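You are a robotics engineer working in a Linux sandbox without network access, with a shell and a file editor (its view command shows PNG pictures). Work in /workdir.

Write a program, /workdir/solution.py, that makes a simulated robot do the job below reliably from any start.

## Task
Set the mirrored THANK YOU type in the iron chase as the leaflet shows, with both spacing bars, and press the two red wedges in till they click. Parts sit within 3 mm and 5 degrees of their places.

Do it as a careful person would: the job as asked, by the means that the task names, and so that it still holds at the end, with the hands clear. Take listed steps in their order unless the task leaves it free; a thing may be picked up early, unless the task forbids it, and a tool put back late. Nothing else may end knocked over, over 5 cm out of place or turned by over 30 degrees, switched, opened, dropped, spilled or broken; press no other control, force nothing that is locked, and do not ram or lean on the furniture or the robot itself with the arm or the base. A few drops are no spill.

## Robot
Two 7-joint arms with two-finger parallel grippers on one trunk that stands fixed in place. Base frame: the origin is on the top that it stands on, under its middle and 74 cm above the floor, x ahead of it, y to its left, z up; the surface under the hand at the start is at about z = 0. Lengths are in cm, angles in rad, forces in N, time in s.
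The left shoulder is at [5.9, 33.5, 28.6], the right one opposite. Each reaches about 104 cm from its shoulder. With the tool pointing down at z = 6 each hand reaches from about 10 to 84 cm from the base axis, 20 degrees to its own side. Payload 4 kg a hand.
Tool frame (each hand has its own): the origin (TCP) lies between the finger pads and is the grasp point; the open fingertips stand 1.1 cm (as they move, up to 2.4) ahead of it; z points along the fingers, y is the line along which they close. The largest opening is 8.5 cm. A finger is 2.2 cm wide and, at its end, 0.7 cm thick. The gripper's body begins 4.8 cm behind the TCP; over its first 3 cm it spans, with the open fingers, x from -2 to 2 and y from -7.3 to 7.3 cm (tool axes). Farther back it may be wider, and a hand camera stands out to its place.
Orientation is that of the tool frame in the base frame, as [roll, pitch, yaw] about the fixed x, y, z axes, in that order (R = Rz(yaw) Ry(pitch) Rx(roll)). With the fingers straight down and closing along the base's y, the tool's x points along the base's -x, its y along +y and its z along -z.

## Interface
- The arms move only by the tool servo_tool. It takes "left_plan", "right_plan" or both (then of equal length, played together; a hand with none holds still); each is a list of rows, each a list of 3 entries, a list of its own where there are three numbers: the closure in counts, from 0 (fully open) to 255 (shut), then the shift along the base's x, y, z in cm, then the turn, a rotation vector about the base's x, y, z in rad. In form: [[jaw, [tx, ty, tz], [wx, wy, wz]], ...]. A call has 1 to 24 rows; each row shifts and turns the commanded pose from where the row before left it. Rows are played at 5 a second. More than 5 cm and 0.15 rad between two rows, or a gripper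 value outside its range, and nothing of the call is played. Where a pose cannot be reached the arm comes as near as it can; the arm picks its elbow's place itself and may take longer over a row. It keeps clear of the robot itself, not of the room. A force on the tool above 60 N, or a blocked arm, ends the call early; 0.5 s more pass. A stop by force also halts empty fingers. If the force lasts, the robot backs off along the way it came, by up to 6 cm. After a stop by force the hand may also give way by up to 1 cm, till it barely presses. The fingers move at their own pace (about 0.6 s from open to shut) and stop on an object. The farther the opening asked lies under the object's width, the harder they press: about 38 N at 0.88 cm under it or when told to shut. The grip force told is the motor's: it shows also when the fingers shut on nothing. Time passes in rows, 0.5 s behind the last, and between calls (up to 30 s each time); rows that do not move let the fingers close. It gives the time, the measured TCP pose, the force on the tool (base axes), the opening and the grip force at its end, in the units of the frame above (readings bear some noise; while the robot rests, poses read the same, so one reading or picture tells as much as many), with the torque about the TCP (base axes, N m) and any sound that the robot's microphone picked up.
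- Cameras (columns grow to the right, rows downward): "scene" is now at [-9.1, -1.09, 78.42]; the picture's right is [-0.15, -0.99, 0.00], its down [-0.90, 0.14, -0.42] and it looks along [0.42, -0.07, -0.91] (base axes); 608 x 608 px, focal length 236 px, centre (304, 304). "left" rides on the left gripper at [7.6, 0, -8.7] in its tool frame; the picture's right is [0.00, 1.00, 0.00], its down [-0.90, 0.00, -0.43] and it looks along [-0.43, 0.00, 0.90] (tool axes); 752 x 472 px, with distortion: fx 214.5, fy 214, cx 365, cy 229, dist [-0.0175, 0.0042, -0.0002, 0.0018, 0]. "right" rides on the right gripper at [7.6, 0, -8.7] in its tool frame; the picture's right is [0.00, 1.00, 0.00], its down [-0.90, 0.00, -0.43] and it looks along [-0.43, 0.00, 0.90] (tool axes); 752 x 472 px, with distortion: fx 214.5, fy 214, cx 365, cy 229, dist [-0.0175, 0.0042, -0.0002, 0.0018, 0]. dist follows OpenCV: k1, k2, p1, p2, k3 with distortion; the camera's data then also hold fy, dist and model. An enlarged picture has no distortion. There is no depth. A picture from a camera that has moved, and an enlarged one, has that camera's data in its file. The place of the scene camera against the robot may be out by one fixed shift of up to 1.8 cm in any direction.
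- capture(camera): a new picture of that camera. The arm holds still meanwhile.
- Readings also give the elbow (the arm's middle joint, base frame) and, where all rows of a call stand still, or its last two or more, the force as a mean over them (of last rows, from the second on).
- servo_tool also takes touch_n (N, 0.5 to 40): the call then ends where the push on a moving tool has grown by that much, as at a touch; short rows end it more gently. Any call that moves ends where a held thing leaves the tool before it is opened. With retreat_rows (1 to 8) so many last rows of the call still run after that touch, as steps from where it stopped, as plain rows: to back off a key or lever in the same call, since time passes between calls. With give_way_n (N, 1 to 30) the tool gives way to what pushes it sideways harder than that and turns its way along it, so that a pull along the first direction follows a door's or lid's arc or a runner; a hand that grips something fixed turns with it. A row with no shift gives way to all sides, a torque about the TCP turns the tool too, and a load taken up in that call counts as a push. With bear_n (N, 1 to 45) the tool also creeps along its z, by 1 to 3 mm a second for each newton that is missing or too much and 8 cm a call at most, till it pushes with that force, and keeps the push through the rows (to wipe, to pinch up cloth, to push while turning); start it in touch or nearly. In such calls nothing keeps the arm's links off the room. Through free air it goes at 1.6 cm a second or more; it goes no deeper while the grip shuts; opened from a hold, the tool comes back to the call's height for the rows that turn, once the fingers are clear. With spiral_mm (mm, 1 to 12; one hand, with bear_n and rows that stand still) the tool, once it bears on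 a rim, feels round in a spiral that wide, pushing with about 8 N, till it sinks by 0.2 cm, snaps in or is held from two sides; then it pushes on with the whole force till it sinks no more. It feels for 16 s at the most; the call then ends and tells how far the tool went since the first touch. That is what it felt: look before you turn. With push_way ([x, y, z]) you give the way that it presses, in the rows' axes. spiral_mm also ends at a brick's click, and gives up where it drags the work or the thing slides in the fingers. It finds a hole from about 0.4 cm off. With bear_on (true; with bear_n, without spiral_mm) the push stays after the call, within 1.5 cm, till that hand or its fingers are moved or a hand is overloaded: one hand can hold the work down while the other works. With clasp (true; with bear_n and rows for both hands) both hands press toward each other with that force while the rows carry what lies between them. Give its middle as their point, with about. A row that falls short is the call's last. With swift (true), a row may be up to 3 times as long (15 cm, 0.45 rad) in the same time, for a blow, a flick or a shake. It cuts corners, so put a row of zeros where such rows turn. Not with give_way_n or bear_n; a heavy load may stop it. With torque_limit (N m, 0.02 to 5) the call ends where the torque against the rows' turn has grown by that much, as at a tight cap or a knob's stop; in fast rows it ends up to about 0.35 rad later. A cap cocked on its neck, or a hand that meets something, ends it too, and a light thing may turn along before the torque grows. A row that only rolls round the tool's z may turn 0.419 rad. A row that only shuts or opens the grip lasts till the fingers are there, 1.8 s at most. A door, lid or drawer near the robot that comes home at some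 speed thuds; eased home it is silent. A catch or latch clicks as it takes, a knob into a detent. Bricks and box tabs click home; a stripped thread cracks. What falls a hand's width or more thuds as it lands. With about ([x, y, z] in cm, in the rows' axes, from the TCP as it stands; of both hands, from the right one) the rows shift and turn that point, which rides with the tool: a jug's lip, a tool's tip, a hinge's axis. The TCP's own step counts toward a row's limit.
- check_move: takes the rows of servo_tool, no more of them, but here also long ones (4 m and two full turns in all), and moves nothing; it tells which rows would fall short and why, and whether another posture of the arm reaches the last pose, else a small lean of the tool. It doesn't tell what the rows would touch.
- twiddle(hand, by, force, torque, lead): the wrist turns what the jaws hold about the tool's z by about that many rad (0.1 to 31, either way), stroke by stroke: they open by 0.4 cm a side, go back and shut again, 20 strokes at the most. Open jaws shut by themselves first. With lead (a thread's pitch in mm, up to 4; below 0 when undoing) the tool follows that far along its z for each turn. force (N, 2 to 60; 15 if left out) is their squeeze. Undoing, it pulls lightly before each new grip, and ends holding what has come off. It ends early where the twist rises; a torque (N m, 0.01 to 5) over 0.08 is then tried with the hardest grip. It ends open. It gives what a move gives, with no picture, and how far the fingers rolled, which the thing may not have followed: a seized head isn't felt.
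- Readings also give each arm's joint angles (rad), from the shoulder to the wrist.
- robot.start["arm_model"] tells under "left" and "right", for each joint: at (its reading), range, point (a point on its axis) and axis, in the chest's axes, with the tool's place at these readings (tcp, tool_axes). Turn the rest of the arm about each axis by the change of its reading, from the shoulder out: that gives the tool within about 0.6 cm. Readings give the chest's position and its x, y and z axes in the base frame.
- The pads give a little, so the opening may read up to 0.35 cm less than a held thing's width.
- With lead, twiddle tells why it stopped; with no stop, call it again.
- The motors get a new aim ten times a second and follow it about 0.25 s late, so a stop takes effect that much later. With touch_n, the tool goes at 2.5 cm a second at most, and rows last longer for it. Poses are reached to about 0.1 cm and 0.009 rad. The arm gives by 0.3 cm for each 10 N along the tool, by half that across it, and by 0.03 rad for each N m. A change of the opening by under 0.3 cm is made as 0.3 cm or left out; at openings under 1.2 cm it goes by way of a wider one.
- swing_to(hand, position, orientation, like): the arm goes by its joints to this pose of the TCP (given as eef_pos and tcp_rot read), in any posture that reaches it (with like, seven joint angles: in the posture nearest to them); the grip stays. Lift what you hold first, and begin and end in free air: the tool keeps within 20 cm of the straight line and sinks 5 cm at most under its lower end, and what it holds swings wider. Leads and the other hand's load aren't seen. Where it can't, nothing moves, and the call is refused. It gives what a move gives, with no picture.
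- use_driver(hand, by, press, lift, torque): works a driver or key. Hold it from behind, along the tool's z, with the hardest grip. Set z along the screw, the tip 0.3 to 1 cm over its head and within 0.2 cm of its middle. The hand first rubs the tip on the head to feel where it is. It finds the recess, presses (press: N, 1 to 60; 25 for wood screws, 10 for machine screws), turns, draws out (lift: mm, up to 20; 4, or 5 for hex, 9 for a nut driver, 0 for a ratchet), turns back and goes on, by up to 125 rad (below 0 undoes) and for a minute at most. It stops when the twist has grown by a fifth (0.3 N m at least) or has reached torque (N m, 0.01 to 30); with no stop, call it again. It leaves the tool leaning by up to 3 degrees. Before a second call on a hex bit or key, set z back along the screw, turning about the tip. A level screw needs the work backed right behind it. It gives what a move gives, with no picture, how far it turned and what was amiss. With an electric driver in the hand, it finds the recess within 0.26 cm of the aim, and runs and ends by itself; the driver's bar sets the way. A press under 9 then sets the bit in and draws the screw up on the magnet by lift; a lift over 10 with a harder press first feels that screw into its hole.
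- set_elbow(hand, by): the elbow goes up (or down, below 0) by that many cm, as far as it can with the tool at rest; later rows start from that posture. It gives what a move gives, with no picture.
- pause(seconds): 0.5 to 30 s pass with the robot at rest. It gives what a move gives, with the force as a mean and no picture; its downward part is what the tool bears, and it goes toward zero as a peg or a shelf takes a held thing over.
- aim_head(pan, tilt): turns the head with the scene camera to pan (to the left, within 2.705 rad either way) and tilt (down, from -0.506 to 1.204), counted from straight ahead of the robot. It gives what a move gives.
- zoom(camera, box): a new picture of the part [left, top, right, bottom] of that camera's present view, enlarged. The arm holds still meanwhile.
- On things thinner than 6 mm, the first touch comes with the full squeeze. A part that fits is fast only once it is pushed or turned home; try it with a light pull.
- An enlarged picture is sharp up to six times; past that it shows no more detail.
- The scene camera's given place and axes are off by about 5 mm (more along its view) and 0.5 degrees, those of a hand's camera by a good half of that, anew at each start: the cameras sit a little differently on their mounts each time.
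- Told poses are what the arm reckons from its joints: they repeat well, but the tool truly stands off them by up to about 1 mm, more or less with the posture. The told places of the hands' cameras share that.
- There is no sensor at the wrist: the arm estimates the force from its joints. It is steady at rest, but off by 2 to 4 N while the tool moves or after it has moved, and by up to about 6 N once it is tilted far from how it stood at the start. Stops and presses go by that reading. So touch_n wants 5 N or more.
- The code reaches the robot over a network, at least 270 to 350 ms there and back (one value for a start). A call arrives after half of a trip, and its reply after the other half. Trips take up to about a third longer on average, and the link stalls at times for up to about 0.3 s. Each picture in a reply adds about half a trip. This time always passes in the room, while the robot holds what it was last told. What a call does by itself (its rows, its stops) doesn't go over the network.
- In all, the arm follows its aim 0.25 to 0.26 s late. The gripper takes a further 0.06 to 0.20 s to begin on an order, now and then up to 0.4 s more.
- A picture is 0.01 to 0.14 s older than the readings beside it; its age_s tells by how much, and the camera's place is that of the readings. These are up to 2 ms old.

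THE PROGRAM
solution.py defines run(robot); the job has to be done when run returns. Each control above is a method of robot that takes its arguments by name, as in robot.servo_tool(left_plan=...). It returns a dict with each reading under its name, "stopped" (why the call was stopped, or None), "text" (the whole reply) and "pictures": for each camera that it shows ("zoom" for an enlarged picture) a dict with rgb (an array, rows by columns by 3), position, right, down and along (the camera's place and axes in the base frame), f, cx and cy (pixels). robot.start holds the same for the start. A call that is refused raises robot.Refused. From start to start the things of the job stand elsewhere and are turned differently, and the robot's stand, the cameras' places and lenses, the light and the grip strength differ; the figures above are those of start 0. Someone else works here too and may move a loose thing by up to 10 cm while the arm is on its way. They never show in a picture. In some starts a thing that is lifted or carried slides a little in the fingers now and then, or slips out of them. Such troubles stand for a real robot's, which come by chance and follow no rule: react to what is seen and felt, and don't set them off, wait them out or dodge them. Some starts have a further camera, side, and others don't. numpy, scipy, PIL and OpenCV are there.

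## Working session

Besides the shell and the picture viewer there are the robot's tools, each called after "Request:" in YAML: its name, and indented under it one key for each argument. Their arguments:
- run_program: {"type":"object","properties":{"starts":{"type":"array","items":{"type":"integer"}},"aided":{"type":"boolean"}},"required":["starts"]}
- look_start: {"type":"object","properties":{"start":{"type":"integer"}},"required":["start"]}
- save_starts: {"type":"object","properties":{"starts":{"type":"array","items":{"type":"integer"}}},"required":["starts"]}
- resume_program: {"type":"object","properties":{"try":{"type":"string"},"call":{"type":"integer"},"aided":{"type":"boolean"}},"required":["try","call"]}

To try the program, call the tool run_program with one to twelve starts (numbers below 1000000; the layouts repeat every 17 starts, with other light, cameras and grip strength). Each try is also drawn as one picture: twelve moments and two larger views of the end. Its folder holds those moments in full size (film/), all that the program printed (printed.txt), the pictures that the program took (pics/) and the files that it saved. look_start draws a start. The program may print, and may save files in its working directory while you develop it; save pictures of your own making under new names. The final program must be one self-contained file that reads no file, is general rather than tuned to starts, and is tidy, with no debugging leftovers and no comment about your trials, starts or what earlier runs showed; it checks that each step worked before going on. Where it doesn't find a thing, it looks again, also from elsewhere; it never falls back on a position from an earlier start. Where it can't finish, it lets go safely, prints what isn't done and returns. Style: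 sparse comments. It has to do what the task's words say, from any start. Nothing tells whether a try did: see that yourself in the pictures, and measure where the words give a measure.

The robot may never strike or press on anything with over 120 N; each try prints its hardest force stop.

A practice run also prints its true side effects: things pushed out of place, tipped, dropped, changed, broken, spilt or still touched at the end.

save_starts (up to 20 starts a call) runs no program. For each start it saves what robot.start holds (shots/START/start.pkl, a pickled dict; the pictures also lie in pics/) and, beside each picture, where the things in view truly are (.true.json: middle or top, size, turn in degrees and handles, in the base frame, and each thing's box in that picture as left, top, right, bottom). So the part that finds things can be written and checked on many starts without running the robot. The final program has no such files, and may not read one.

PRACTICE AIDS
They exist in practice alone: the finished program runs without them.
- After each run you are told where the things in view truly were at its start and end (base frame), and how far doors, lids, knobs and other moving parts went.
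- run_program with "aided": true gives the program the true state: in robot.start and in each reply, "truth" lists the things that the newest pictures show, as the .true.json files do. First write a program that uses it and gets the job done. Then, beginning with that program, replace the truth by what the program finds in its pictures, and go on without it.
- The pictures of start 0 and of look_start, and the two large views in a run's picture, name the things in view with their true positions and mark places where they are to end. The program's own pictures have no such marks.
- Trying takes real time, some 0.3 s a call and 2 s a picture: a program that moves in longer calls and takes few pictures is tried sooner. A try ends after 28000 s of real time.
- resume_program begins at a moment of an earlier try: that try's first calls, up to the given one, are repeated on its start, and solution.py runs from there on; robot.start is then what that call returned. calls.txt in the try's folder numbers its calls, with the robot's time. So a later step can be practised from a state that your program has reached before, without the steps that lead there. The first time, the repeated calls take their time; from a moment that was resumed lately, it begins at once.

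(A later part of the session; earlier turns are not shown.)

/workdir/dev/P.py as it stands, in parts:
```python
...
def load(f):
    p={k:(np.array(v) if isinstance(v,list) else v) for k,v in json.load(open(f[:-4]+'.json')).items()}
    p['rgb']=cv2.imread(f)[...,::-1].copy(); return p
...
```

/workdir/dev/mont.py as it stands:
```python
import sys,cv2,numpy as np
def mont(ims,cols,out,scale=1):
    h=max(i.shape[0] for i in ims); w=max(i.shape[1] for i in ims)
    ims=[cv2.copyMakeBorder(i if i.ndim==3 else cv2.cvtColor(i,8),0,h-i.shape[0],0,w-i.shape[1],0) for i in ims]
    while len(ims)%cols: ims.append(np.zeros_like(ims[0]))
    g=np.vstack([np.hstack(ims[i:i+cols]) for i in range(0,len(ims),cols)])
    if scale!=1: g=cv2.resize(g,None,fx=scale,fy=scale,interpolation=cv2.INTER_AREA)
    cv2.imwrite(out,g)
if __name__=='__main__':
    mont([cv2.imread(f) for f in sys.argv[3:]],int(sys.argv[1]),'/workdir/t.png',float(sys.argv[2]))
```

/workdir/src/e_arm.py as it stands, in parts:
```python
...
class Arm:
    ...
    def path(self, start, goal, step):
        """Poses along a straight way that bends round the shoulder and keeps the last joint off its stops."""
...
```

Request:
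run_program:
  starts: [66,67,68,69,70,71,72,73,74,75,76,77]
  aided: false

```text
start 66: the program ran to its end; ended at 825 s after 539 calls; force stops 0; side effects: none; picture: runs/028_start66/film.png
truly, at the start (base frame, cm): iron chase middle [29.6, -1.5, 0.9], turned -97.0 degrees; letter t block middle [22.5, -27.4, 1.2], turned -101.0 degrees; letter h block middle [42.1, -9.1, 1.2], turned -172.0 degrees; letter a block middle [13.7, -14.0, 1.2], turned -150.0 degrees; letter n block middle [16.3, 11.3, 1.2], turned -72.0 degrees; letter k block middle [41.0, 21.9, 1.2], turned -105.0 degrees; star block middle [43.2, 6.2, 1.2], turned 47.0 degrees; letter y block middle [22.6, 13.9, 1.2], turned -87.0 degrees; letter o block middle [35.3, 30.3, 1.2], turned 79.0 degrees; letter u block middle [39.8, -16.7, 1.2], turned -176.0 degrees; heart block middle [16.7, -1.0, 1.2], turned 82.0 degrees; spacing bar middle [24.1, 28.1, 0.7], turned -153.0 degrees; spacing bar middle [38.1, 14.4, 0.7], turned -25.0 degrees; red wedge middle [20.4, -20.9, 1.1], turned -68.0 degrees; red wedge middle [26.7, -16.2, 1.1], turned 157.0 degrees; stamp handle middle [43.0, -34.0, 3.8], turned 90.0 degrees
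truly, at the end (base frame, cm): iron chase middle [29.6, -1.5, 0.9], turned -97.0 degrees; letter t block middle [33.6, -7.3, 2.0], turned -97.0 degrees; letter h block middle [33.9, -4.8, 2.0], turned -97.0 degrees; letter a block middle [34.2, -2.1, 2.0], turned -97.0 degrees; letter n block middle [34.5, 0.6, 2.0], turned -97.0 degrees; letter k block middle [34.8, 3.2, 2.0], turned -97.0 degrees; star block middle [28.6, -6.6, 2.0], turned -97.0 degrees; letter y block middle [28.9, -4.0, 2.0], turned -97.0 degrees; letter o block middle [29.2, -1.3, 2.0], turned -97.0 degrees; letter u block middle [29.5, 1.2, 2.0], turned -97.0 degrees; heart block middle [29.8, 3.7, 2.0], turned -97.0 degrees; spacing bar middle [26.7, -1.2, 1.5], turned -97.0 degrees; spacing bar middle [31.7, -1.8, 1.5], turned -97.0 degrees; red wedge middle [24.2, -4.4, 1.9], turned -97.0 degrees; red wedge middle [25.0, 2.6, 1.9], turned 83.0 degrees; leaflet middle [58.4, -59.5, 13.3], turned -90.0 degrees
Trying again: the grip missed the T.
The type is set and both wedges have clicked.

start 67: the program ran to its end; ended at 719 s after 453 calls; force stops 0; side effects: none; picture: runs/028_start67/film.png
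truly, at the start (base frame, cm): iron chase middle [19.1, -6.6, 0.9], turned -9.0 degrees; letter t block middle [28.6, -22.7, 1.2], turned -46.0 degrees; letter h block middle [39.3, -15.3, 1.2], turned -123.0 degrees; letter a block middle [49.5, -16.9, 1.2], turned 136.0 degrees; letter n block middle [13.5, 26.2, 1.2], turned -40.0 degrees; letter k block middle [39.9, 6.6, 1.2], turned 104.0 degrees; star block middle [32.7, 20.8, 1.2], turned -40.0 degrees; letter y block middle [23.0, -27.2, 1.2], turned -9.0 degrees; letter o block middle [46.1, 30.4, 1.2], turned 64.0 degrees; letter u block middle [20.7, -21.3, 1.2], turned 0.0 degrees; heart block middle [32.0, 6.9, 1.2], turned -173.0 degrees; spacing bar middle [38.8, 22.4, 0.7], turned 96.0 degrees; spacing bar middle [48.1, 12.2, 0.7], turned 112.0 degrees; red wedge middle [39.4, -5.3, 1.1], turned -118.0 degrees; red wedge middle [45.7, -3.5, 1.1], turned -58.0 degrees; stamp handle middle [42.0, -39.0, 3.8], turned 90.0 degrees
truly, at the end (base frame, cm): iron chase middle [19.1, -6.6, 0.9], turned -9.0 degrees; letter t block middle [25.1, -2.9, 2.0], turned -9.0 degrees; letter h block middle [22.6, -2.5, 2.0], turned 171.0 degrees; letter a block middle [19.9, -2.1, 2.0], turned -9.0 degrees; letter n block middle [17.2, -1.6, 2.0], turned -9.0 degrees; letter k block middle [14.6, -1.2, 2.0], turned -9.0 degrees; star block middle [24.2, -7.9, 2.0], turned -9.0 degrees; letter y block middle [21.6, -7.4, 2.0], turned -9.0 degrees; letter o block middle [18.9, -7.0, 2.0], turned -9.0 degrees; letter u block middle [16.4, -6.6, 2.0], turned -9.0 degrees; heart block middle [13.9, -6.2, 2.0], turned -9.0 degrees; spacing bar middle [19.5, -4.5, 1.5], turned -9.0 degrees; spacing bar middle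 [18.6, -9.5, 1.5], turned 171.0 degrees; red wedge middle [14.8, -11.0, 1.9], turned -9.0 degrees; red wedge middle [21.7, -12.2, 1.9], turned -9.0 degrees; stamp handle middle [42.0, -50.0, 3.8], turned 90.0 degrees
The type is set and both wedges have clicked.

start 68: the program ran to its end; ended at 794 s after 507 calls; force stops 0; side effects: none; picture: runs/028_start68/film.png
truly, at the start (base frame, cm): iron chase middle [33.9, -4.0, 0.9], turned 180.0 degrees; letter t block middle [13.8, -3.9, 1.2], turned 67.0 degrees; letter h block middle [23.3, 11.8, 1.2], turned -14.0 degrees; letter a block middle [16.3, -20.6, 1.2], turned -99.0 degrees; letter n block middle [33.0, 16.2, 1.2], turned -32.0 degrees; letter k block middle [21.4, 24.6, 1.2], turned -148.0 degrees; star block middle [27.2, 20.4, 1.2], turned -167.0 degrees; letter y block middle [21.0, -15.4, 1.2], turned -172.0 degrees; letter o block middle [17.9, 30.4, 1.2], turned 47.0 degrees; letter u block middle [45.8, -30.0, 1.2], turned -119.0 degrees; heart block middle [38.2, -21.0, 1.2], turned -176.0 degrees; spacing bar middle [41.1, 16.7, 0.7], turned -88.0 degrees; spacing bar middle [47.2, 17.4, 0.7], turned -100.0 degrees; red wedge middle [29.7, -29.1, 1.1], turned 3.0 degrees; red wedge middle [46.8, -2.6, 1.1], turned -40.0 degrees; stamp handle middle [48.0, -39.0, 3.8], turned 90.0 degrees
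truly, at the end (base frame, cm): iron chase middle [33.9, -4.0, 0.9], turned 180.0 degrees; letter t block middle [28.7, -8.6, 2.0], turned 180.0 degrees; letter h block middle [31.2, -8.6, 2.0], turned 0.0 degrees; letter a block middle [33.9, -8.6, 2.0], turned 180.0 degrees; letter n block middle [36.6, -8.6, 2.0], turned 180.0 degrees; letter k block middle [39.2, -8.6, 2.0], turned 180.0 degrees; star block middle [28.7, -3.6, 2.0], turned 180.0 degrees; letter y block middle [31.4, -3.6, 2.0], turned 180.0 degrees; letter o block middle [34.1, -3.6, 2.0], turned 0.0 degrees; letter u block middle [36.6, -3.6, 2.0], turned 180.0 degrees; heart block middle [39.1, -3.6, 2.0], turned 180.0 degrees; spacing bar middle [33.9, -6.1, 1.5], turned 0.0 degrees; spacing bar middle [34.0, -1.1, 1.5], turned 0.0 degrees; red wedge middle [37.4, 1.0, 1.9], turned 0.0 degrees; red wedge middle [30.4, 1.0, 1.9], turned 180.0 degrees; stamp handle middle [42.0, -50.0, 3.8], turned 90.0 degrees
Trying again: the H is not where it was.
Trying again: there is no clear way.
The type is set and both wedges have clicked.

start 69: the program ran to its end; ended at 668 s after 468 calls; force stops 0; side effects: none; picture: runs/028_start69/film.png
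truly, at the start (base frame, cm): iron chase middle [31.5, -2.8, 0.9], turned -92.0 degrees; letter t block middle [15.2, -24.8, 1.2], turned -26.0 degrees; letter h block middle [14.0, 7.9, 1.2], turned -7.0 degrees; letter a block middle [41.5, -16.8, 1.2], turned -57.0 degrees; letter n block middle [31.9, 9.3, 1.2], turned 88.0 degrees; letter k block middle [39.7, 24.8, 1.2], turned -18.0 degrees; star block middle [30.4, 26.7, 1.2], turned -89.0 degrees; letter y block middle [38.9, -23.9, 1.2], turned 179.0 degrees; letter o block middle [40.6, 15.6, 1.2], turned 81.0 degrees; letter u block middle [28.2, -16.2, 1.2], turned -85.0 degrees; heart block middle [13.5, -5.5, 1.2], turned 18.0 degrees; spacing bar middle [29.5, 17.0, 0.7], turned -149.0 degrees; spacing bar middle [47.5, -4.6, 0.7], turned 57.0 degrees; red wedge middle [32.3, -28.6, 1.1], turned -26.0 degrees; red wedge middle [46.5, -25.4, 1.1], turned 19.0 degrees; stamp handle middle [48.0, -39.0, 3.8], turned 90.0 degrees
truly, at the end (base frame, cm): iron chase middle [31.5, -2.8, 0.9], turned -92.0 degrees; letter t block middle [35.9, -8.3, 2.0], turned -92.0 degrees; letter h block middle [36.0, -5.7, 2.0], turned -92.0 degrees; letter a block middle [36.1, -3.0, 2.0], turned -92.0 degrees; letter n block middle [36.2, -0.2, 2.0], turned 88.0 degrees; letter k block middle [36.3, 2.3, 2.0], turned -92.0 degrees; star block middle [30.9, -8.0, 2.0], turned -92.0 degrees; letter y block middle [31.0, -5.3, 2.0], turned -92.0 degrees; letter o block middle [31.1, -2.6, 2.0], turned 88.0 degrees; letter u block middle [31.2, 0.0, 2.0], turned -92.0 degrees; heart block middle [31.3, 2.5, 2.0], turned -92.0 degrees; spacing bar middle [33.6, -2.9, 1.5], turned 88.0 degrees; spacing bar middle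 [28.6, -2.7, 1.5], turned 88.0 degrees; red wedge middle [26.6, 0.9, 1.9], turned -93.0 degrees; red wedge middle [26.3, -6.0, 1.9], turned 87.0 degrees; stamp handle middle [42.0, -50.0, 3.8], turned 90.0 degrees
Trying again: the bar is not where it was.
Trying again: stopped in row 8 (left hand): the held thing left the tool; the commanded pose is now the measured one.
The type is set and both wedges have clicked.

start 70: the program ran to its end; ended at 800 s after 517 calls; force stops 0; side effects: none; picture: runs/028_start70/film.png
truly, at the start (base frame, cm): iron chase middle [33.1, 53.3, 0.9], turned -92.0 degrees; letter t block middle [37.5, 36.0, 1.2], turned 174.0 degrees; letter h block middle [6.3, 78.6, 1.2], turned 12.0 degrees; letter a block middle [34.1, 67.3, 1.2], turned 113.0 degrees; letter n block middle [30.1, 73.5, 1.2], turned 133.0 degrees; letter k block middle [40.9, 70.5, 1.2], turned 84.0 degrees; star block middle [23.7, 74.0, 1.2], turned 175.0 degrees; letter y block middle [19.1, 35.0, 1.2], turned 1.0 degrees; letter o block middle [39.5, 75.7, 1.2], turned -104.0 degrees; letter u block middle [43.7, 37.7, 1.2], turned 150.0 degrees; heart block middle [14.5, 48.5, 1.2], turned 142.0 degrees; spacing bar middle [28.5, 83.7, 0.7], turned -18.0 degrees; spacing bar middle [46.7, 58.9, 0.7], turned -115.0 degrees; red wedge middle [45.4, 26.8, 1.1], turned -153.0 degrees; red wedge middle [29.7, 35.8, 1.1], turned 0.0 degrees; stamp handle middle [42.0, 10.0, 3.8], turned 90.0 degrees
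truly, at the end (base frame, cm): iron chase middle [33.1, 53.3, 0.9], turned -92.0 degrees; letter t block middle [37.5, 47.8, 2.0], turned -92.0 degrees; letter h block middle [37.6, 50.3, 2.0], turned 88.0 degrees; letter a block middle [37.7, 53.0, 2.0], turned -92.0 degrees; letter n block middle [37.8, 55.8, 2.0], turned 88.0 degrees; letter k block middle [37.9, 58.4, 2.0], turned -92.0 degrees; star block middle [32.5, 48.1, 2.0], turned -92.0 degrees; letter y block middle [32.6, 50.7, 2.0], turned -92.0 degrees; letter o block middle [32.7, 53.4, 2.0], turned -92.0 degrees; letter u block middle [32.8, 56.0, 2.0], turned -92.0 degrees; heart block middle [32.9, 58.5, 2.0], turned -92.0 degrees; spacing bar middle [35.2, 53.2, 1.5], turned 88.0 degrees; spacing bar middle [30.2, 53.4, 1.5], turned -92.0 degrees; red wedge middle [27.9, 50.0, 1.9], turned 88.0 degrees; red wedge middle [28.2, 57.0, 1.9], turned -93.0 degrees; label feeder middle [43.1, -60.5, 3.8], turned -90.0 degrees
Trying again: the K is not where it was.
Trying again: stopped in row 6 (left hand): the held thing left the tool; the commanded pose is now the measured one.
The type is set and both wedges have clicked.

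start 71: the program ran to its end; ended at 7819 s after 5159 calls; force stops 0; side effects: none; picture: runs/028_start71/film.png
truly, at the start (base frame, cm): iron chase middle [31.1, 56.4, 0.9], turned -90.0 degrees; letter t block middle [34.2, 28.3, 1.2], turned 113.0 degrees; letter h block middle [36.7, 43.7, 1.2], turned -14.0 degrees; letter a block middle [41.2, 33.9, 1.2], turned 166.0 degrees; letter n block middle [39.9, 74.3, 1.2], turned -46.0 degrees; letter k block middle [31.3, 81.3, 1.2], turned 159.0 degrees; star block middle [16.0, 71.9, 1.2], turned -9.0 degrees; letter y block middle [16.4, 54.4, 1.2], turned -102.0 degrees; letter o block middle [38.4, 84.0, 1.2], turned 48.0 degrees; letter u block middle [16.3, 64.0, 1.2], turned -54.0 degrees; heart block middle [26.8, 75.0, 1.2], turned -74.0 degrees; spacing bar middle [52.7, 82.5, 0.7], turned -12.0 degrees; spacing bar middle [43.6, 50.1, 0.7], turned -93.0 degrees; red wedge middle [43.7, 63.8, 1.1], turned 77.0 degrees; red wedge middle [24.8, 37.6, 1.1], turned -163.0 degrees; stamp handle middle [42.0, 10.0, 3.8], turned 90.0 degrees
truly, at the end (base frame, cm): iron chase middle [31.1, 56.4, 0.9], turned -90.0 degrees; letter t block middle [35.7, 51.1, 2.0], turned -90.0 degrees; letter h block middle [35.7, 53.6, 2.0], turned 90.0 degrees; letter a block middle [35.7, 56.3, 2.0], turned -90.0 degrees; letter n block middle [35.7, 59.1, 2.0], turned -90.0 degrees; letter k block middle [35.7, 61.6, 2.0], turned -90.0 degrees; star block middle [16.0, 71.9, 1.2], turned -9.0 degrees; letter y block middle [16.4, 54.4, 1.2], turned -102.0 degrees; letter o block middle [38.4, 84.0, 1.2], turned 48.0 degrees; letter u block middle [16.3, 64.0, 1.2], turned -54.0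 degrees; heart block middle [30.7, 61.6, 2.0], turned -90.0 degrees; spacing bar middle [33.2, 56.4, 1.5], turned 90.0 degrees; spacing bar middle [43.6, 50.1, 0.7], turned -93.0 degrees; red wedge middle [43.7, 63.8, 1.1], turned 77.0 degrees; red wedge middle [24.8, 37.6, 1.1], turned -163.0 degrees; label feeder middle [43.1, -60.5, 3.8], turned -90.0 degrees
Trying again: the H is not where it was.
Trying again: the bar is not where it was.
Trying again: the U was not found.
Trying again: the U was not found.
Trying again: the U was not found.
Trying again: the U was not found.
Trying again: the U was not found.
Trying again: the U was not found.
Trying again: the U was not found.
Trying again: the U was not found.
Trying again: the U was not found.
Trying again: the U was not found.
Trying again: the U was not found.
Trying again: the U was not found.
Trying again: the U was not found.
Trying again: the U was not found.
Trying again: the U was not found.
Trying again: the U was not found.
Stopped: the U was not found.
Not set: U, O, Y, star, bar, wedge, wedge.

start 72: the program ran to its end; ended at 932 s after 586 calls; force stops 0; side effects: none; picture: runs/028_start72/film.png
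truly, at the start (base frame, cm): iron chase middle [33.2, -4.5, 0.9], turned -90.0 degrees; letter t block middle [31.6, 9.8, 1.2], turned -120.0 degrees; letter h block middle [28.9, 28.7, 1.2], turned -170.0 degrees; letter a block middle [11.7, -20.6, 1.2], turned 134.0 degrees; letter n block middle [47.8, -12.3, 1.2], turned -162.0 degrees; letter k block middle [20.1, 17.8, 1.2], turned -1.0 degrees; star block middle [22.0, 8.6, 1.2], turned 136.0 degrees; letter y block middle [42.8, -21.8, 1.2], turned -42.0 degrees; letter o block middle [44.0, 9.7, 1.2], turned 33.0 degrees; letter u block middle [16.1, -5.9, 1.2], turned 133.0 degrees; heart block middle [15.2, -11.5, 1.2], turned 71.0 degrees; spacing bar middle [12.2, 4.8, 0.7], turned -91.0 degrees; spacing bar middle [43.3, 17.2, 0.7], turned 158.0 degrees; red wedge middle [48.3, 1.4, 1.1], turned 61.0 degrees; red wedge middle [31.5, -19.2, 1.1], turned -172.0 degrees; stamp handle middle [48.0, -39.0, 3.8], turned 90.0 degrees
truly, at the end (base frame, cm): iron chase middle [33.2, -4.5, 0.9], turned -90.0 degrees; letter t block middle [37.8, -9.8, 2.0], turned -90.0 degrees; letter h block middle [37.8, -7.2, 2.0], turned -90.0 degrees; letter a block middle [37.8, -4.5, 2.0], turned -90.0 degrees; letter n block middle [37.8, -1.8, 2.0], turned -90.0 degrees; letter k block middle [37.8, 0.8, 2.0], turned -90.0 degrees; star block middle [32.8, -9.6, 2.0], turned -90.0 degrees; letter y block middle [32.8, -7.0, 2.0], turned -90.0 degrees; letter o block middle [32.8, -4.3, 2.0], turned -90.0 degrees; letter u block middle [32.8, -1.8, 2.0], turned -90.0 degrees; heart block middle [32.8, 0.7, 2.0], turned -90.0 degrees; spacing bar middle [30.3, -4.5, 1.5], turned -90.0 degrees; spacing bar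 middle [35.3, -4.5, 1.5], turned 90.0 degrees; red wedge middle [28.2, -8.0, 1.9], turned -90.0 degrees; red wedge middle [28.2, -1.0, 1.9], turned 90.0 degrees; stamp handle middle [42.0, -50.0, 3.8], turned 90.0 degrees
The type is set and both wedges have clicked.

start 73: the program ran to its end; ended at 685 s after 467 calls; force stops 0; side effects: none; picture: runs/028_start73/film.png
truly, at the start (base frame, cm): iron chase middle [16.4, -18.2, 0.9], turned 88.0 degrees; letter t block middle [40.8, -30.8, 1.2], turned 62.0 degrees; letter h block middle [41.6, -5.9, 1.2], turned 165.0 degrees; letter a block middle [32.7, -17.4, 1.2], turned 175.0 degrees; letter n block middle [24.8, 2.1, 1.2], turned -8.0 degrees; letter k block middle [14.1, 13.7, 1.2], turned 69.0 degrees; star block middle [46.9, 3.4, 1.2], turned 134.0 degrees; letter y block middle [24.9, -5.7, 1.2], turned 115.0 degrees; letter o block middle [40.0, 5.1, 1.2], turned -131.0 degrees; letter u block middle [44.6, -18.0, 1.2], turned 133.0 degrees; heart block middle [27.8, 29.8, 1.2], turned -147.0 degrees; spacing bar middle [29.1, 15.0, 0.7], turned -152.0 degrees; spacing bar middle [44.9, 19.2, 0.7], turned 69.0 degrees; red wedge middle [23.2, -31.5, 1.1], turned -118.0 degrees; red wedge middle [39.0, -22.1, 1.1], turned 142.0 degrees; leaflet middle [62.2, -4.5, 13.3], turned -91.0 degrees
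truly, at the end (base frame, cm): iron chase middle [16.4, -18.2, 0.9], turned 88.0 degrees; letter t block middle [11.9, -12.8, 2.0], turned 88.0 degrees; letter h block middle [11.8, -15.3, 2.0], turned 88.0 degrees; letter a block middle [11.8, -18.0, 2.0], turned 88.0 degrees; letter n block middle [11.7, -20.8, 2.0], turned -92.0 degrees; letter k block middle [11.6, -23.4, 2.0], turned 88.0 degrees; star block middle [16.9, -13.0, 2.0], turned 88.0 degrees; letter y block middle [16.8, -15.7, 2.0], turned 88.0 degrees; letter o block middle [16.7, -18.4, 2.0], turned -92.0 degrees; letter u block middle [16.7, -20.9, 2.0], turned 88.0 degrees; heart block middle [16.6, -23.4, 2.0], turned 88.0 degrees; spacing bar middle [14.3, -18.1, 1.5], turned 88.0 degrees; spacing bar middle [19.3, -18.3, 1.5], turned 88.0 degrees; red wedge middle [21.5, -14.8, 1.9], turned -92.0 degrees; red wedge middle [21.3, -21.8, 1.9], turned 89.0 degrees; stamp handle middle [42.0, -50.0, 3.8], turned 90.0 degrees
The type is set and both wedges have clicked.

start 74: the program ran to its end; ended at 815 s after 518 calls; force stops 0; side effects: none; picture: runs/028_start74/film.png
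truly, at the start (base frame, cm): iron chase middle [30.8, 26.0, 0.9], turned -78.0 degrees; letter t block middle [42.4, -0.4, 1.2], turned 159.0 degrees; letter h block middle [28.3, 52.2, 1.2], turned 99.0 degrees; letter a block middle [17.7, 15.7, 1.2], turned 93.0 degrees; letter n block middle [45.9, 28.6, 1.2], turned -8.0 degrees; star block middle [39.2, 61.2, 1.2], turned -131.0 degrees; letter y block middle [28.0, 40.1, 1.2], turned -102.0 degrees; letter o block middle [18.5, 40.9, 1.2], turned 99.0 degrees; letter u block middle [39.9, 9.1, 1.2], turned -10.0 degrees; heart block middle [25.5, 46.8, 1.2], turned 104.0 degrees; spacing bar middle [34.4, 47.5, 0.7], turned -82.0 degrees; spacing bar middle [57.7, 51.5, 0.7], turned 89.0 degrees; red wedge middle [35.3, 2.9, 1.1], turned 168.0 degrees; red wedge middle [45.7, 10.2, 1.1], turned -72.0 degrees; stamp handle middle [42.0, -9.0, 3.8], turned 90.0 degrees; stamp handle middle [48.0, -9.0, 3.8], turned 90.0 degrees
truly, at the end (base frame, cm): iron chase middle [30.8, 26.0, 0.9], turned -78.0 degrees; letter t block middle [36.5, 21.8, 2.0], turned -78.0 degrees; letter h block middle [35.9, 24.2, 2.0], turned -78.0 degrees; letter a block middle [35.3, 26.9, 2.0], turned -78.0 degrees; letter n block middle [34.8, 29.6, 2.0], turned 102.0 degrees; letter k block middle [34.2, 32.1, 2.0], turned -78.0 degrees; star block middle [31.5, 20.8, 2.0], turned -78.0 degrees; letter y block middle [31.0, 23.4, 2.0], turned -78.0 degrees; letter o block middle [30.4, 26.1, 2.0], turned 102.0 degrees; letter u block middle [29.9, 28.5, 2.0], turned -78.0 degrees; heart block middle [29.3, 31.0, 2.0], turned -78.0 degrees; spacing bar middle [32.9, 26.4, 1.5], turned 102.0 degrees; spacing bar middle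 [28.0, 25.3, 1.5], turned -78.0 degrees; red wedge middle [25.2, 28.3, 1.9], turned 103.0 degrees; red wedge middle [26.6, 21.5, 1.9], turned -78.0 degrees; carousel wheel middle [39.5, -54.5, 1.2], turned -70.0 degrees
Trying again: there is no clear way.
The type is set and both wedges have clicked.

start 75: the program ran to its end; ended at 912 s after 576 calls; force stops 0; side effects: none; picture: runs/028_start75/film.png
truly, at the start (base frame, cm): iron chase middle [33.6, 51.3, 0.9], turned -99.0 degrees; letter t block middle [19.2, 60.1, 1.2], turned 116.0 degrees; letter h block middle [48.6, 46.6, 1.2], turned 152.0 degrees; letter a block middle [47.2, 57.2, 1.2], turned 65.0 degrees; letter n block middle [37.1, 80.5, 1.2], turned 172.0 degrees; letter k block middle [54.7, 84.6, 1.2], turned 17.0 degrees; star block middle [46.0, 71.6, 1.2], turned 15.0 degrees; letter y block middle [22.4, 34.3, 1.2], turned -44.0 degrees; letter o block middle [39.7, 65.1, 1.2], turned -151.0 degrees; letter u block middle [41.7, 31.4, 1.2], turned -38.0 degrees; heart block middle [30.6, 66.6, 1.2], turned -118.0 degrees; spacing bar middle [18.4, 92.4, 0.7], turned 109.0 degrees; spacing bar middle [6.0, 66.2, 0.7], turned 162.0 degrees; red wedge middle [31.9, 37.3, 1.1], turned 54.0 degrees; red wedge middle [18.8, 44.4, 1.1], turned -144.0 degrees; stamp handle middle [42.0, 10.0, 3.8], turned 90.0 degrees
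truly, at the end (base frame, cm): iron chase middle [33.6, 51.3, 0.9], turned -99.0 degrees; letter t block middle [37.4, 45.4, 2.0], turned -99.0 degrees; letter h block middle [37.8, 47.9, 2.0], turned 81.0 degrees; letter a block middle [38.2, 50.6, 2.0], turned -99.0 degrees; letter n block middle [38.6, 53.3, 2.0], turned -99.0 degrees; letter k block middle [39.0, 55.9, 2.0], turned -99.0 degrees; star block middle [32.5, 46.3, 2.0], turned -99.0 degrees; letter y block middle [32.9, 48.9, 2.0], turned -99.0 degrees; letter o block middle [33.3, 51.6, 2.0], turned -99.0 degrees; letter u block middle [33.6, 54.0, 2.0], turned -99.0 degrees; heart block middle [34.0, 56.5, 2.0], turned -99.0 degrees; spacing bar middle [30.8, 51.7, 1.5], turned 81.0 degrees; spacing bar middle [35.7, 51.0, 1.5], turned 81.0 degrees; red wedge middle [29.2, 55.5, 1.9], turned 81.0 degrees; red wedge middle [28.1, 48.6, 1.9], turned -99.0 degrees; label feeder middle [43.1, -60.5, 3.8], turned -90.0 degrees
The type is set and both wedges have clicked.

start 76: the program ran to its end; ended at 782 s after 504 calls; force stops 0; side effects: none; picture: runs/028_start76/film.png
truly, at the start (base frame, cm): iron chase middle [29.0, 38.6, 0.9], turned -95.0 degrees; letter t block middle [33.0, 19.7, 1.2], turned -118.0 degrees; letter h block middle [12.0, 41.6, 1.2], turned 141.0 degrees; letter a block middle [26.3, 25.8, 1.2], turned 88.0 degrees; letter n block middle [44.2, 51.6, 1.2], turned 52.0 degrees; letter k block middle [20.5, 55.7, 1.2], turned -13.0 degrees; star block middle [17.6, 72.3, 1.2], turned 167.0 degrees; letter y block middle [23.9, 13.8, 1.2], turned 14.0 degrees; letter o block middle [35.1, 54.7, 1.2], turned -128.0 degrees; letter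 u block middle [20.2, 19.6, 1.2], turned 130.0 degrees; heart block middle [31.7, 69.2, 1.2], turned 97.0 degrees; spacing bar middle [31.0, 79.9, 0.7], turned -118.0 degrees; spacing bar middle [41.9, 65.4, 0.7], turned 107.0 degrees; red wedge middle [40.5, 20.9, 1.1], turned -48.0 degrees; red wedge middle [43.6, 31.8, 1.1], turned -56.0 degrees; stamp handle middle [37.0, 0.5, 3.8], turned 90.0 degrees
truly, at the end (base frame, cm): iron chase middle [29.0, 38.6, 0.9], turned -95.0 degrees; letter t block middle [33.2, 32.9, 2.0], turned -95.0 degrees; letter h block middle [33.4, 35.4, 2.0], turned -95.0 degrees; letter a block middle [33.6, 38.1, 2.0], turned -95.0 degrees; letter n block middle [33.9, 40.9, 2.0], turned 85.0 degrees; letter k block middle [34.1, 43.4, 2.0], turned -95.0 degrees; star block middle [28.2, 33.4, 2.0], turned -95.0 degrees; letter y block middle [28.4, 36.0, 2.0], turned -95.0 degrees; letter o block middle [28.7, 38.7, 2.0], turned -95.0 degrees; letter u block middle [28.9, 41.3, 2.0], turned -95.0 degrees; heart block middle [29.1, 43.8, 2.0], turned -95.0 degrees; spacing bar middle [26.1, 38.8, 1.5], turned -95.0 degrees; spacing bar middle [31.1, 38.4, 1.5], turned 85.0 degrees; red wedge middle [24.3, 42.5, 1.9], turned 85.0 degrees; red wedge middle [23.7, 35.6, 1.9], turned -95.0 degrees; label feeder middle [38.1, -75.5, 3.8], turned -90.0 degrees
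The type is set and both wedges have clicked.

start 77: the program ran to its end; ended at 741 s after 465 calls; force stops 0; side effects: none; picture: runs/028_start77/film.png
truly, at the start (base frame, cm): iron chase middle [33.5, 47.1, 0.9], turned -96.0 degrees; letter t block middle [42.4, 18.8, 1.2], turned -150.0 degrees; letter h block middle [11.0, 55.3, 1.2], turned -70.0 degrees; letter a block middle [28.5, 33.9, 1.2], turned 123.0 degrees; letter n block middle [57.5, 73.1, 1.2], turned -55.0 degrees; letter k block middle [17.3, 48.3, 1.2], turned -157.0 degrees; star block middle [42.9, 72.0, 1.2], turned -99.0 degrees; letter y block middle [41.6, 29.6, 1.2], turned 152.0 degrees; letter o block middle [26.9, 60.0, 1.2], turned 71.0 degrees; letter u block middle [49.1, 31.1, 1.2], turned 35.0 degrees; heart block middle [48.3, 42.2, 1.2], turned -49.0 degrees; spacing bar middle [22.1, 69.8, 0.7], turned 147.0 degrees; spacing bar middle [48.7, 63.0, 0.7], turned 87.0 degrees; red wedge middle [25.2, 24.1, 1.1], turned 90.0 degrees; red wedge middle [15.4, 36.6, 1.1], turned -98.0 degrees; stamp handle middle [48.0, 5.5, 3.8], turned 90.0 degrees
truly, at the end (base frame, cm): iron chase middle [33.5, 47.1, 0.9], turned -96.0 degrees; letter t block middle [37.6, 41.4, 2.0], turned -96.0 degrees; letter h block middle [37.8, 43.9, 2.0], turned -96.0 degrees; letter a block middle [38.1, 46.6, 2.0], turned -96.0 degrees; letter n block middle [38.4, 49.3, 2.0], turned -96.0 degrees; letter k block middle [38.6, 51.9, 2.0], turned -96.0 degrees; star block middle [32.6, 42.0, 2.0], turned -96.0 degrees; letter y block middle [32.9, 44.6, 2.0], turned -96.0 degrees; letter o block middle [33.1, 47.3, 2.0], turned 84.0 degrees; letter u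 block middle [33.4, 49.8, 2.0], turned -96.0 degrees; heart block middle [33.6, 52.3, 2.0], turned -96.0 degrees; spacing bar middle [35.6, 46.9, 1.5], turned 84.0 degrees; spacing bar middle [30.6, 47.4, 1.5], turned 84.0 degrees; red wedge middle [28.8, 51.1, 1.9], turned 84.0 degrees; red wedge middle [28.1, 44.1, 1.9], turned 84.0 degrees; label feeder middle [43.1, -70.5, 3.8], turned -90.0 degrees
Trying again: there is no clear way.
The type is set and both wedges have clicked.
```

```bash
cd /workdir; ls runs/028_start71 | head; ls runs/028_start71/pics | wc -l; ls runs/028_start71/pics | head -60; head -80 runs/028_start71/calls.txt | cut -c1-170; cat dev/P.py; cat dev/s2.py
```

```text
calls.txt
film
film.png
pics
printed.txt
solution.py
6822
000_left.json
000_left.png
000_right.json
000_right.png
000_scene.json
000_scene.png
001_zoom.json
001_zoom.png
002_zoom.json
002_zoom.png
003_zoom.json
003_zoom.png
004_zoom.json
004_zoom.png
005_zoom.json
005_zoom.png
006_zoom.json
006_zoom.png
007_zoom.json
007_zoom.png
008_zoom.json
008_zoom.png
010_zoom.json
010_zoom.png
011_zoom.json
011_zoom.png
012_zoom.json
012_zoom.png
013_zoom.json
013_zoom.png
014_zoom.json
014_zoom.png
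016_zoom.json
016_zoom.png
017_zoom.json
017_zoom.png
018_zoom.json
018_zoom.png
019_zoom.json
019_zoom.png
020_zoom.json
020_zoom.png
022_zoom.json
022_zoom.png
023_zoom.json
023_zoom.png
024_zoom.json
024_zoom.png
025_zoom.json
025_zoom.png
027_zoom.json
027_zoom.png
028_zoom.json
028_zoom.png
029_zoom.json
029_zoom.png
030_zoom.json
030_zoom.png
031_zoom.json
031_zoom.png
1 0.2 s zoom
2 0.8 s zoom
3 1.4 s zoom
4 1.9 s zoom
5 3.3 s zoom
6 4.1 s zoom
7 5.0 s zoom
8 5.9 s zoom
9 6.8 s zoom
10 8.0 s zoom
11 9.2 s zoom
12 9.7 s zoom
13 11.0 s zoom
14 11.5 s zoom
15 12.1 s zoom
16 13.1 s zoom
17 15.1 s zoom
18 16.8 s zoom
19 18.1 s zoom
20 18.9 s zoom
21 20.5 s zoom
22 22.3 s zoom
23 23.7 s zoom
24 24.6 s zoom
25 26.1 s zoom
26 26.9 s zoom
27 28.1 s zoom
28 29.0 s check_move
29 31.2 s servo_tool
30 32.5 s pause
31 34.6 s servo_tool
32 36.9 s servo_tool
33 38.9 s servo_tool
34 41.4 s servo_tool
35 41.8 s check_move
36 44.0 s servo_tool
37 46.4 s set_elbow
38 48.6 s servo_tool
39 50.2 s set_elbow
40 52.0 s servo_tool
41 53.5 s set_elbow
42 53.9 s zoom
43 54.4 s zoom
44 55.5 s zoom
45 57.8 s zoom
46 59.9 s zoom
47 60.8 s zoom
48 61.6 s zoom
49 62.7 s zoom
50 63.5 s zoom
51 64.8 s zoom
52 65.8 s zoom
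53 67.3 s capture
54 67.9 s check_move
55 70.8 s servo_tool
56 72.2 s set_elbow
57 72.6 s zoom
58 73.1 s zoom
59 75.5 s zoom
60 77.6 s zoom
61 79.0 s zoom
62 80.1 s zoom
63 81.0 s zoom
64 82.2 s zoom
65 83.8 s zoom
66 85.0 s zoom
67 85.8 s check_move
68 88.6 s servo_tool
69 90.2 s set_elbow
70 90.5 s zoom
71 91.0 s zoom
72 94.0 s zoom
73 95.6 s zoom
74 96.8 s zoom
75 97.9 s zoom
76 98.7 s zoom
77 99.5 s capture
78 100.2 s check_move
79 103.0 s servo_tool
80 103.3 s zoom
import sys,glob,json,pickle,time,os
sys.path.insert(0,'/workdir/dev')
from mont import mont
for _f in sorted(glob.glob('/workdir/src/*.py')):
    exec(compile(open(_f).read(),_f,'exec'))
def load(f):
    p={k:(np.array(v) if isinstance(v,list) else v) for k,v in json.load(open(f[:-4]+'.json')).items()}
    p['rgb']=cv2.imread(f)[...,::-1].copy(); return p
def draw(s,im=None):
    p=s.picture
    if im is None: im=p.rgb[...,::-1].astype(np.uint8).copy()
    pts,_,k=s.shape.edges(carry(inverse(s.pose),p.eye))
    for u in p.project(carry(s.pose,pts)): cv2.circle(im,tuple(np.int32(u*16+.5)),16,(255,0,255),-1,cv2.LINE_AA,4)
    if s.edges:
        e=edge_errors(p,s.pose,s.edges)
        for u,x in zip(s.edges['pixels'],e):
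            if abs(x)<max(.9,.022*p.scale(s.pose[:3,3])): cv2.circle(im,tuple(np.int32(u*16+.5)),20,(255,255,0),-1,cv2.LINE_AA,4)
    return im

exec(open('/workdir/dev/dbg.py').read())
SH=dict(BLOCKS,bar=BAR,wedge=WEDGE,chase=CHASE)
def rundir(r): return glob.glob(f'/workdir/runs/{r}*')[0] if not os.path.isdir(str(r)) else r
def picfile(r,call):
    r=rundir(r)
    z=[int(l.split()[0]) for l in open(r+'/calls.txt') if l.split()[-1] in('zoom','capture')]
    fs=sorted((f for f in glob.glob(r+'/pics/*.png') if not os.path.basename(f).startswith('000') and (f.endswith('zoom.png') or f.endswith('scene.png'))),key=lambda f:int(os.path.basename(f).split('_')[0]))
    return fs[len(fs)-len(z)+z.index(call)]
def fits(r):
    out=[]
    with open(rundir(r)+'/fits.pkl','rb') as f:
        while True:
            try: out.append(pickle.load(f))
            except EOFError: return out
def pic(r,d):
    p=Picture(load(picfile(r,d['call']))); p.camera,p.told=d['camera'],d['told']
    p.hide([carry(d['tool'],s) for s in finger_solids(d['width'])]); return p
def shape_of(d):
    sh=copy.copy(SH[d['name']]); sh.neighbours=[(SH[n],m) for n,m in d['among']]; return sh
def overlay(r,d,p=None):
    p=p or pic(r,d)
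    if not d['name']: return p.rgb[...,::-1].astype(np.uint8).copy()
    sh=shape_of(d); s=Sighting(sh,d['pose'],d['support'],p,trace_edges(p,sh,d['pose'],max(1.6,.04*p.scale(d['pose'][:3,3]))))
    im=draw(s); cv2.putText(im,f"{d['call']} {d['name']} {d['support']:.2f}",(5,22),0,.7,(255,255,0),2); return im
from P import *
# s2.py cols scale run:call ...
ims=[]
for a in sys.argv[3:]:
    r,c=a.split(':'); c=int(c); F=fits(r)
    ds=[d for d in F if d['call']==c]
    im=overlay(r,max(ds,key=lambda d:d['support'] or 0)) if ds else cv2.imread(picfile(r,c))
    cv2.putText(im,r,(5,460),0,.8,(0,0,255),2); ims.append(im)
mont(ims,int(sys.argv[1]),'/workdir/t.png',float(sys.argv[2]))
```

View /workdir/runs/028_start71/film.png

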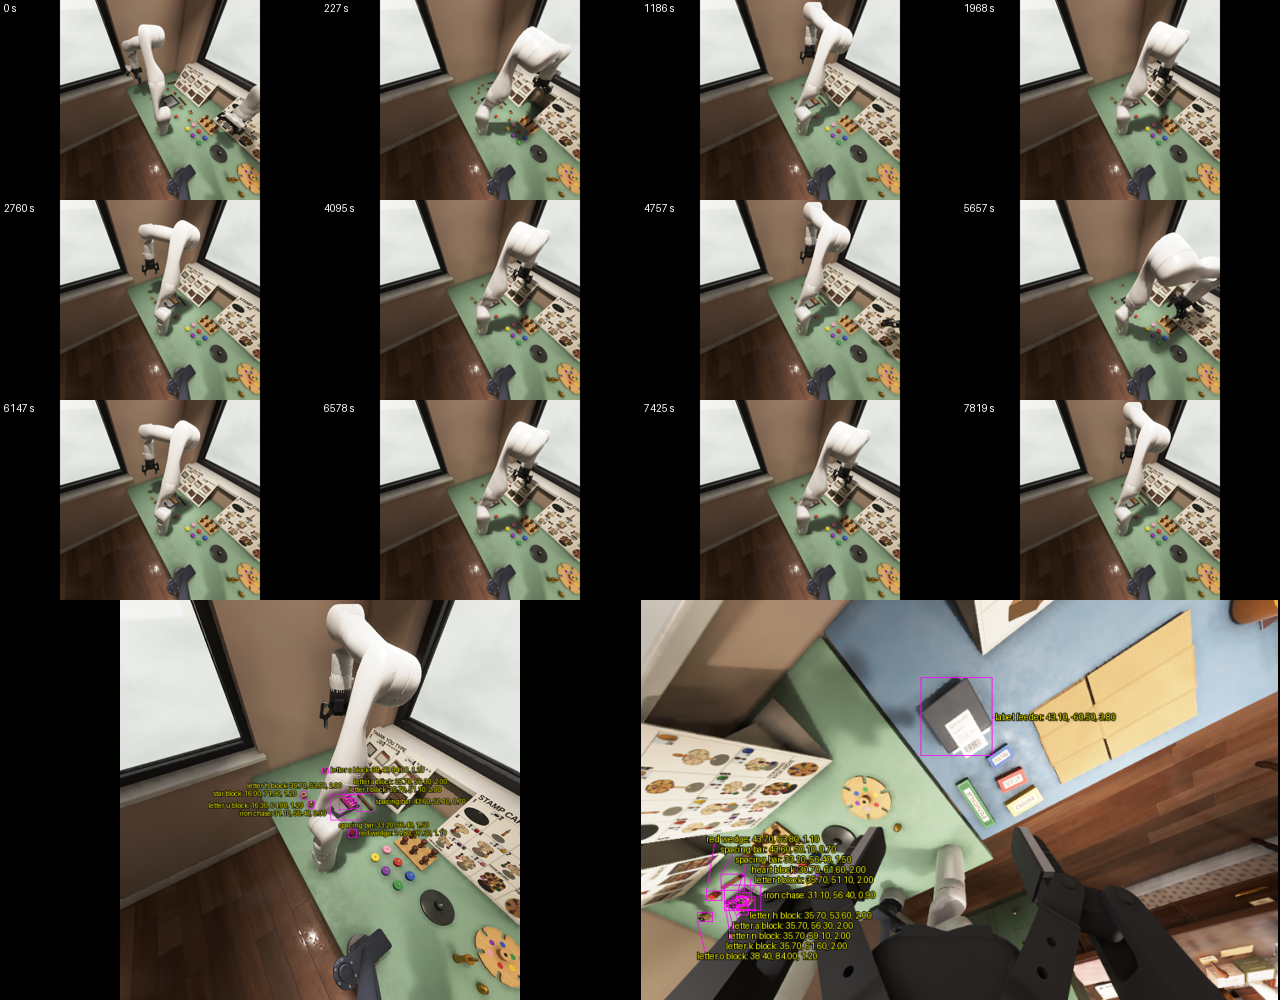

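```bash
cd /workdir/dev && cat > u71.py <<'E'
from P import *
r='/workdir/runs/028_start71'
fs=sorted(glob.glob(r+'/pics/*.json'),key=lambda f:int(os.path.basename(f).split('_')[0]))
U=np.array([16.3,64.0,1.2]); out=[]
for f in fs[:700]:
    d=json.load(open(f)); 
    if 'position' not in d: continue
    R=np.stack([d[k] for k in('right','down','along')],1); l=R.T@(U-np.array(d['position']))
    if l[2]<=0: continue
    u=l[:2]/l[2]*d['f']+[d['cx'],d['cy']]
    if 0<u[0]<2*abs(752/2) and 0<u[1]<472 and np.linalg.norm(l)<70:
        out.append((f,u,d['f'],d['position'],d['f']/np.linalg.norm(l)))
for o in out: print(os.path.basename(o[0]),o[1].round(),round(o[2]),np.round(o[3]),round(o[4],1))
pickle.dump(out,open('/tmp/u71.pkl','wb'))
E
python3 u71.py
```

```text
000_left.json [266. 241.] 214 [-1. 81. 33.] 5.4
001_zoom.json [272. 240.] 210 [-1. 81. 33.] 5.3
006_zoom.json [743. 223.] 1239 [-1. 81. 33.] 31.4
051_zoom.json [375. 209.] 210 [19. 79. 42.] 4.9
052_zoom.json [ 80. 210.] 800 [19. 79. 42.] 18.5
068_zoom.json [294. 228.] 210 [41. 65. 42.] 4.4
085_zoom.json [249. 275.] 210 [53. 42. 42.] 3.6
166_zoom.json [326. 307.] 210 [36. 78. 42.] 4.5
178_zoom.json [255. 348.] 210 [55. 56. 42.] 3.7
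187_zoom.json [225. 410.] 210 [59. 27. 42.] 3.0
262_zoom.json [344. 125.] 210 [23. 70. 37.] 5.8
270_zoom.json [253. 166.] 210 [40. 56. 37.] 4.8
280_zoom.json [230. 229.] 210 [47. 34. 37.] 3.8
287_zoom.json [251. 278.] 210 [42. 13. 37.] 3.1
345_zoom.json [654. 414.] 352 [31. 53. 19.] 13.9
351_zoom.json [119. 363.] 324 [33. 59. 19.] 12.9
450_zoom.json [174. 261.] 210 [40. 45. 25.] 5.5
451_zoom.json [ 20. 447.] 358 [40. 45. 25.] 9.3
455_zoom.json [64. 51.] 210 [38. 47. 25.] 5.8
462_zoom.json [313. 336.] 210 [40. 42. 25.] 5.3
469_zoom.json [375. 210.] 210 [19. 79. 42.] 4.9
478_zoom.json [295. 228.] 210 [41. 65. 42.] 4.4
488_zoom.json [250. 275.] 210 [53. 42. 42.] 3.6
560_zoom.json [327. 307.] 210 [36. 78. 42.] 4.5
571_zoom.json [256. 348.] 210 [55. 56. 42.] 3.7
581_zoom.json [225. 411.] 210 [59. 27. 42.] 3.0
715_zoom.json [206. 300.] 210 [47. 52. 25.] 5.2
721_zoom.json [ 67. 127.] 210 [45. 53. 25.] 5.4
730_zoom.json [351. 350.] 210 [47. 49. 25.] 5.1
791_zoom.json [375. 210.] 210 [19. 79. 42.] 4.9
801_zoom.json [294. 228.] 210 [41. 65. 42.] 4.4
817_zoom.json [249. 276.] 210 [53. 42. 42.] 3.6
888_zoom.json [328. 307.] 210 [36. 78. 42.] 4.5
898_zoom.json [256. 348.] 210 [55. 56. 42.] 3.7
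908_zoom.json [225. 410.] 210 [59. 27. 42.] 3.0
980_zoom.json [345. 125.] 210 [23. 70. 37.] 5.7
989_zoom.json [254. 167.] 210 [40. 56. 37.] 4.8
999_zoom.json [230. 229.] 210 [47. 34. 37.] 3.8
1007_zoom.json [252. 278.] 210 [42. 13. 37.] 3.1
1076_zoom.json [374. 209.] 210 [19. 79. 42.] 4.9
1086_zoom.json [294. 229.] 210 [41. 65. 42.] 4.4
1098_zoom.json [249. 276.] 210 [53. 42. 42.] 3.6
1168_zoom.json [327. 307.] 210 [36. 78. 42.] 4.5
1178_zoom.json [256. 347.] 210 [55. 56. 42.] 3.7
1187_zoom.json [224. 412.] 210 [59. 27. 42.] 3.0
```

```bash
cd /workdir/dev && python3 - <<'E'
from P import *
r='/workdir/runs/028_start71/pics/'
ims=[cv2.imread(r+n+'.png') for n in ('001_zoom','051_zoom','052_zoom','068_zoom','262_zoom','450_zoom')]
mont(ims,2,'/workdir/t.png',1.0)
E
```

```text
(no output)
```

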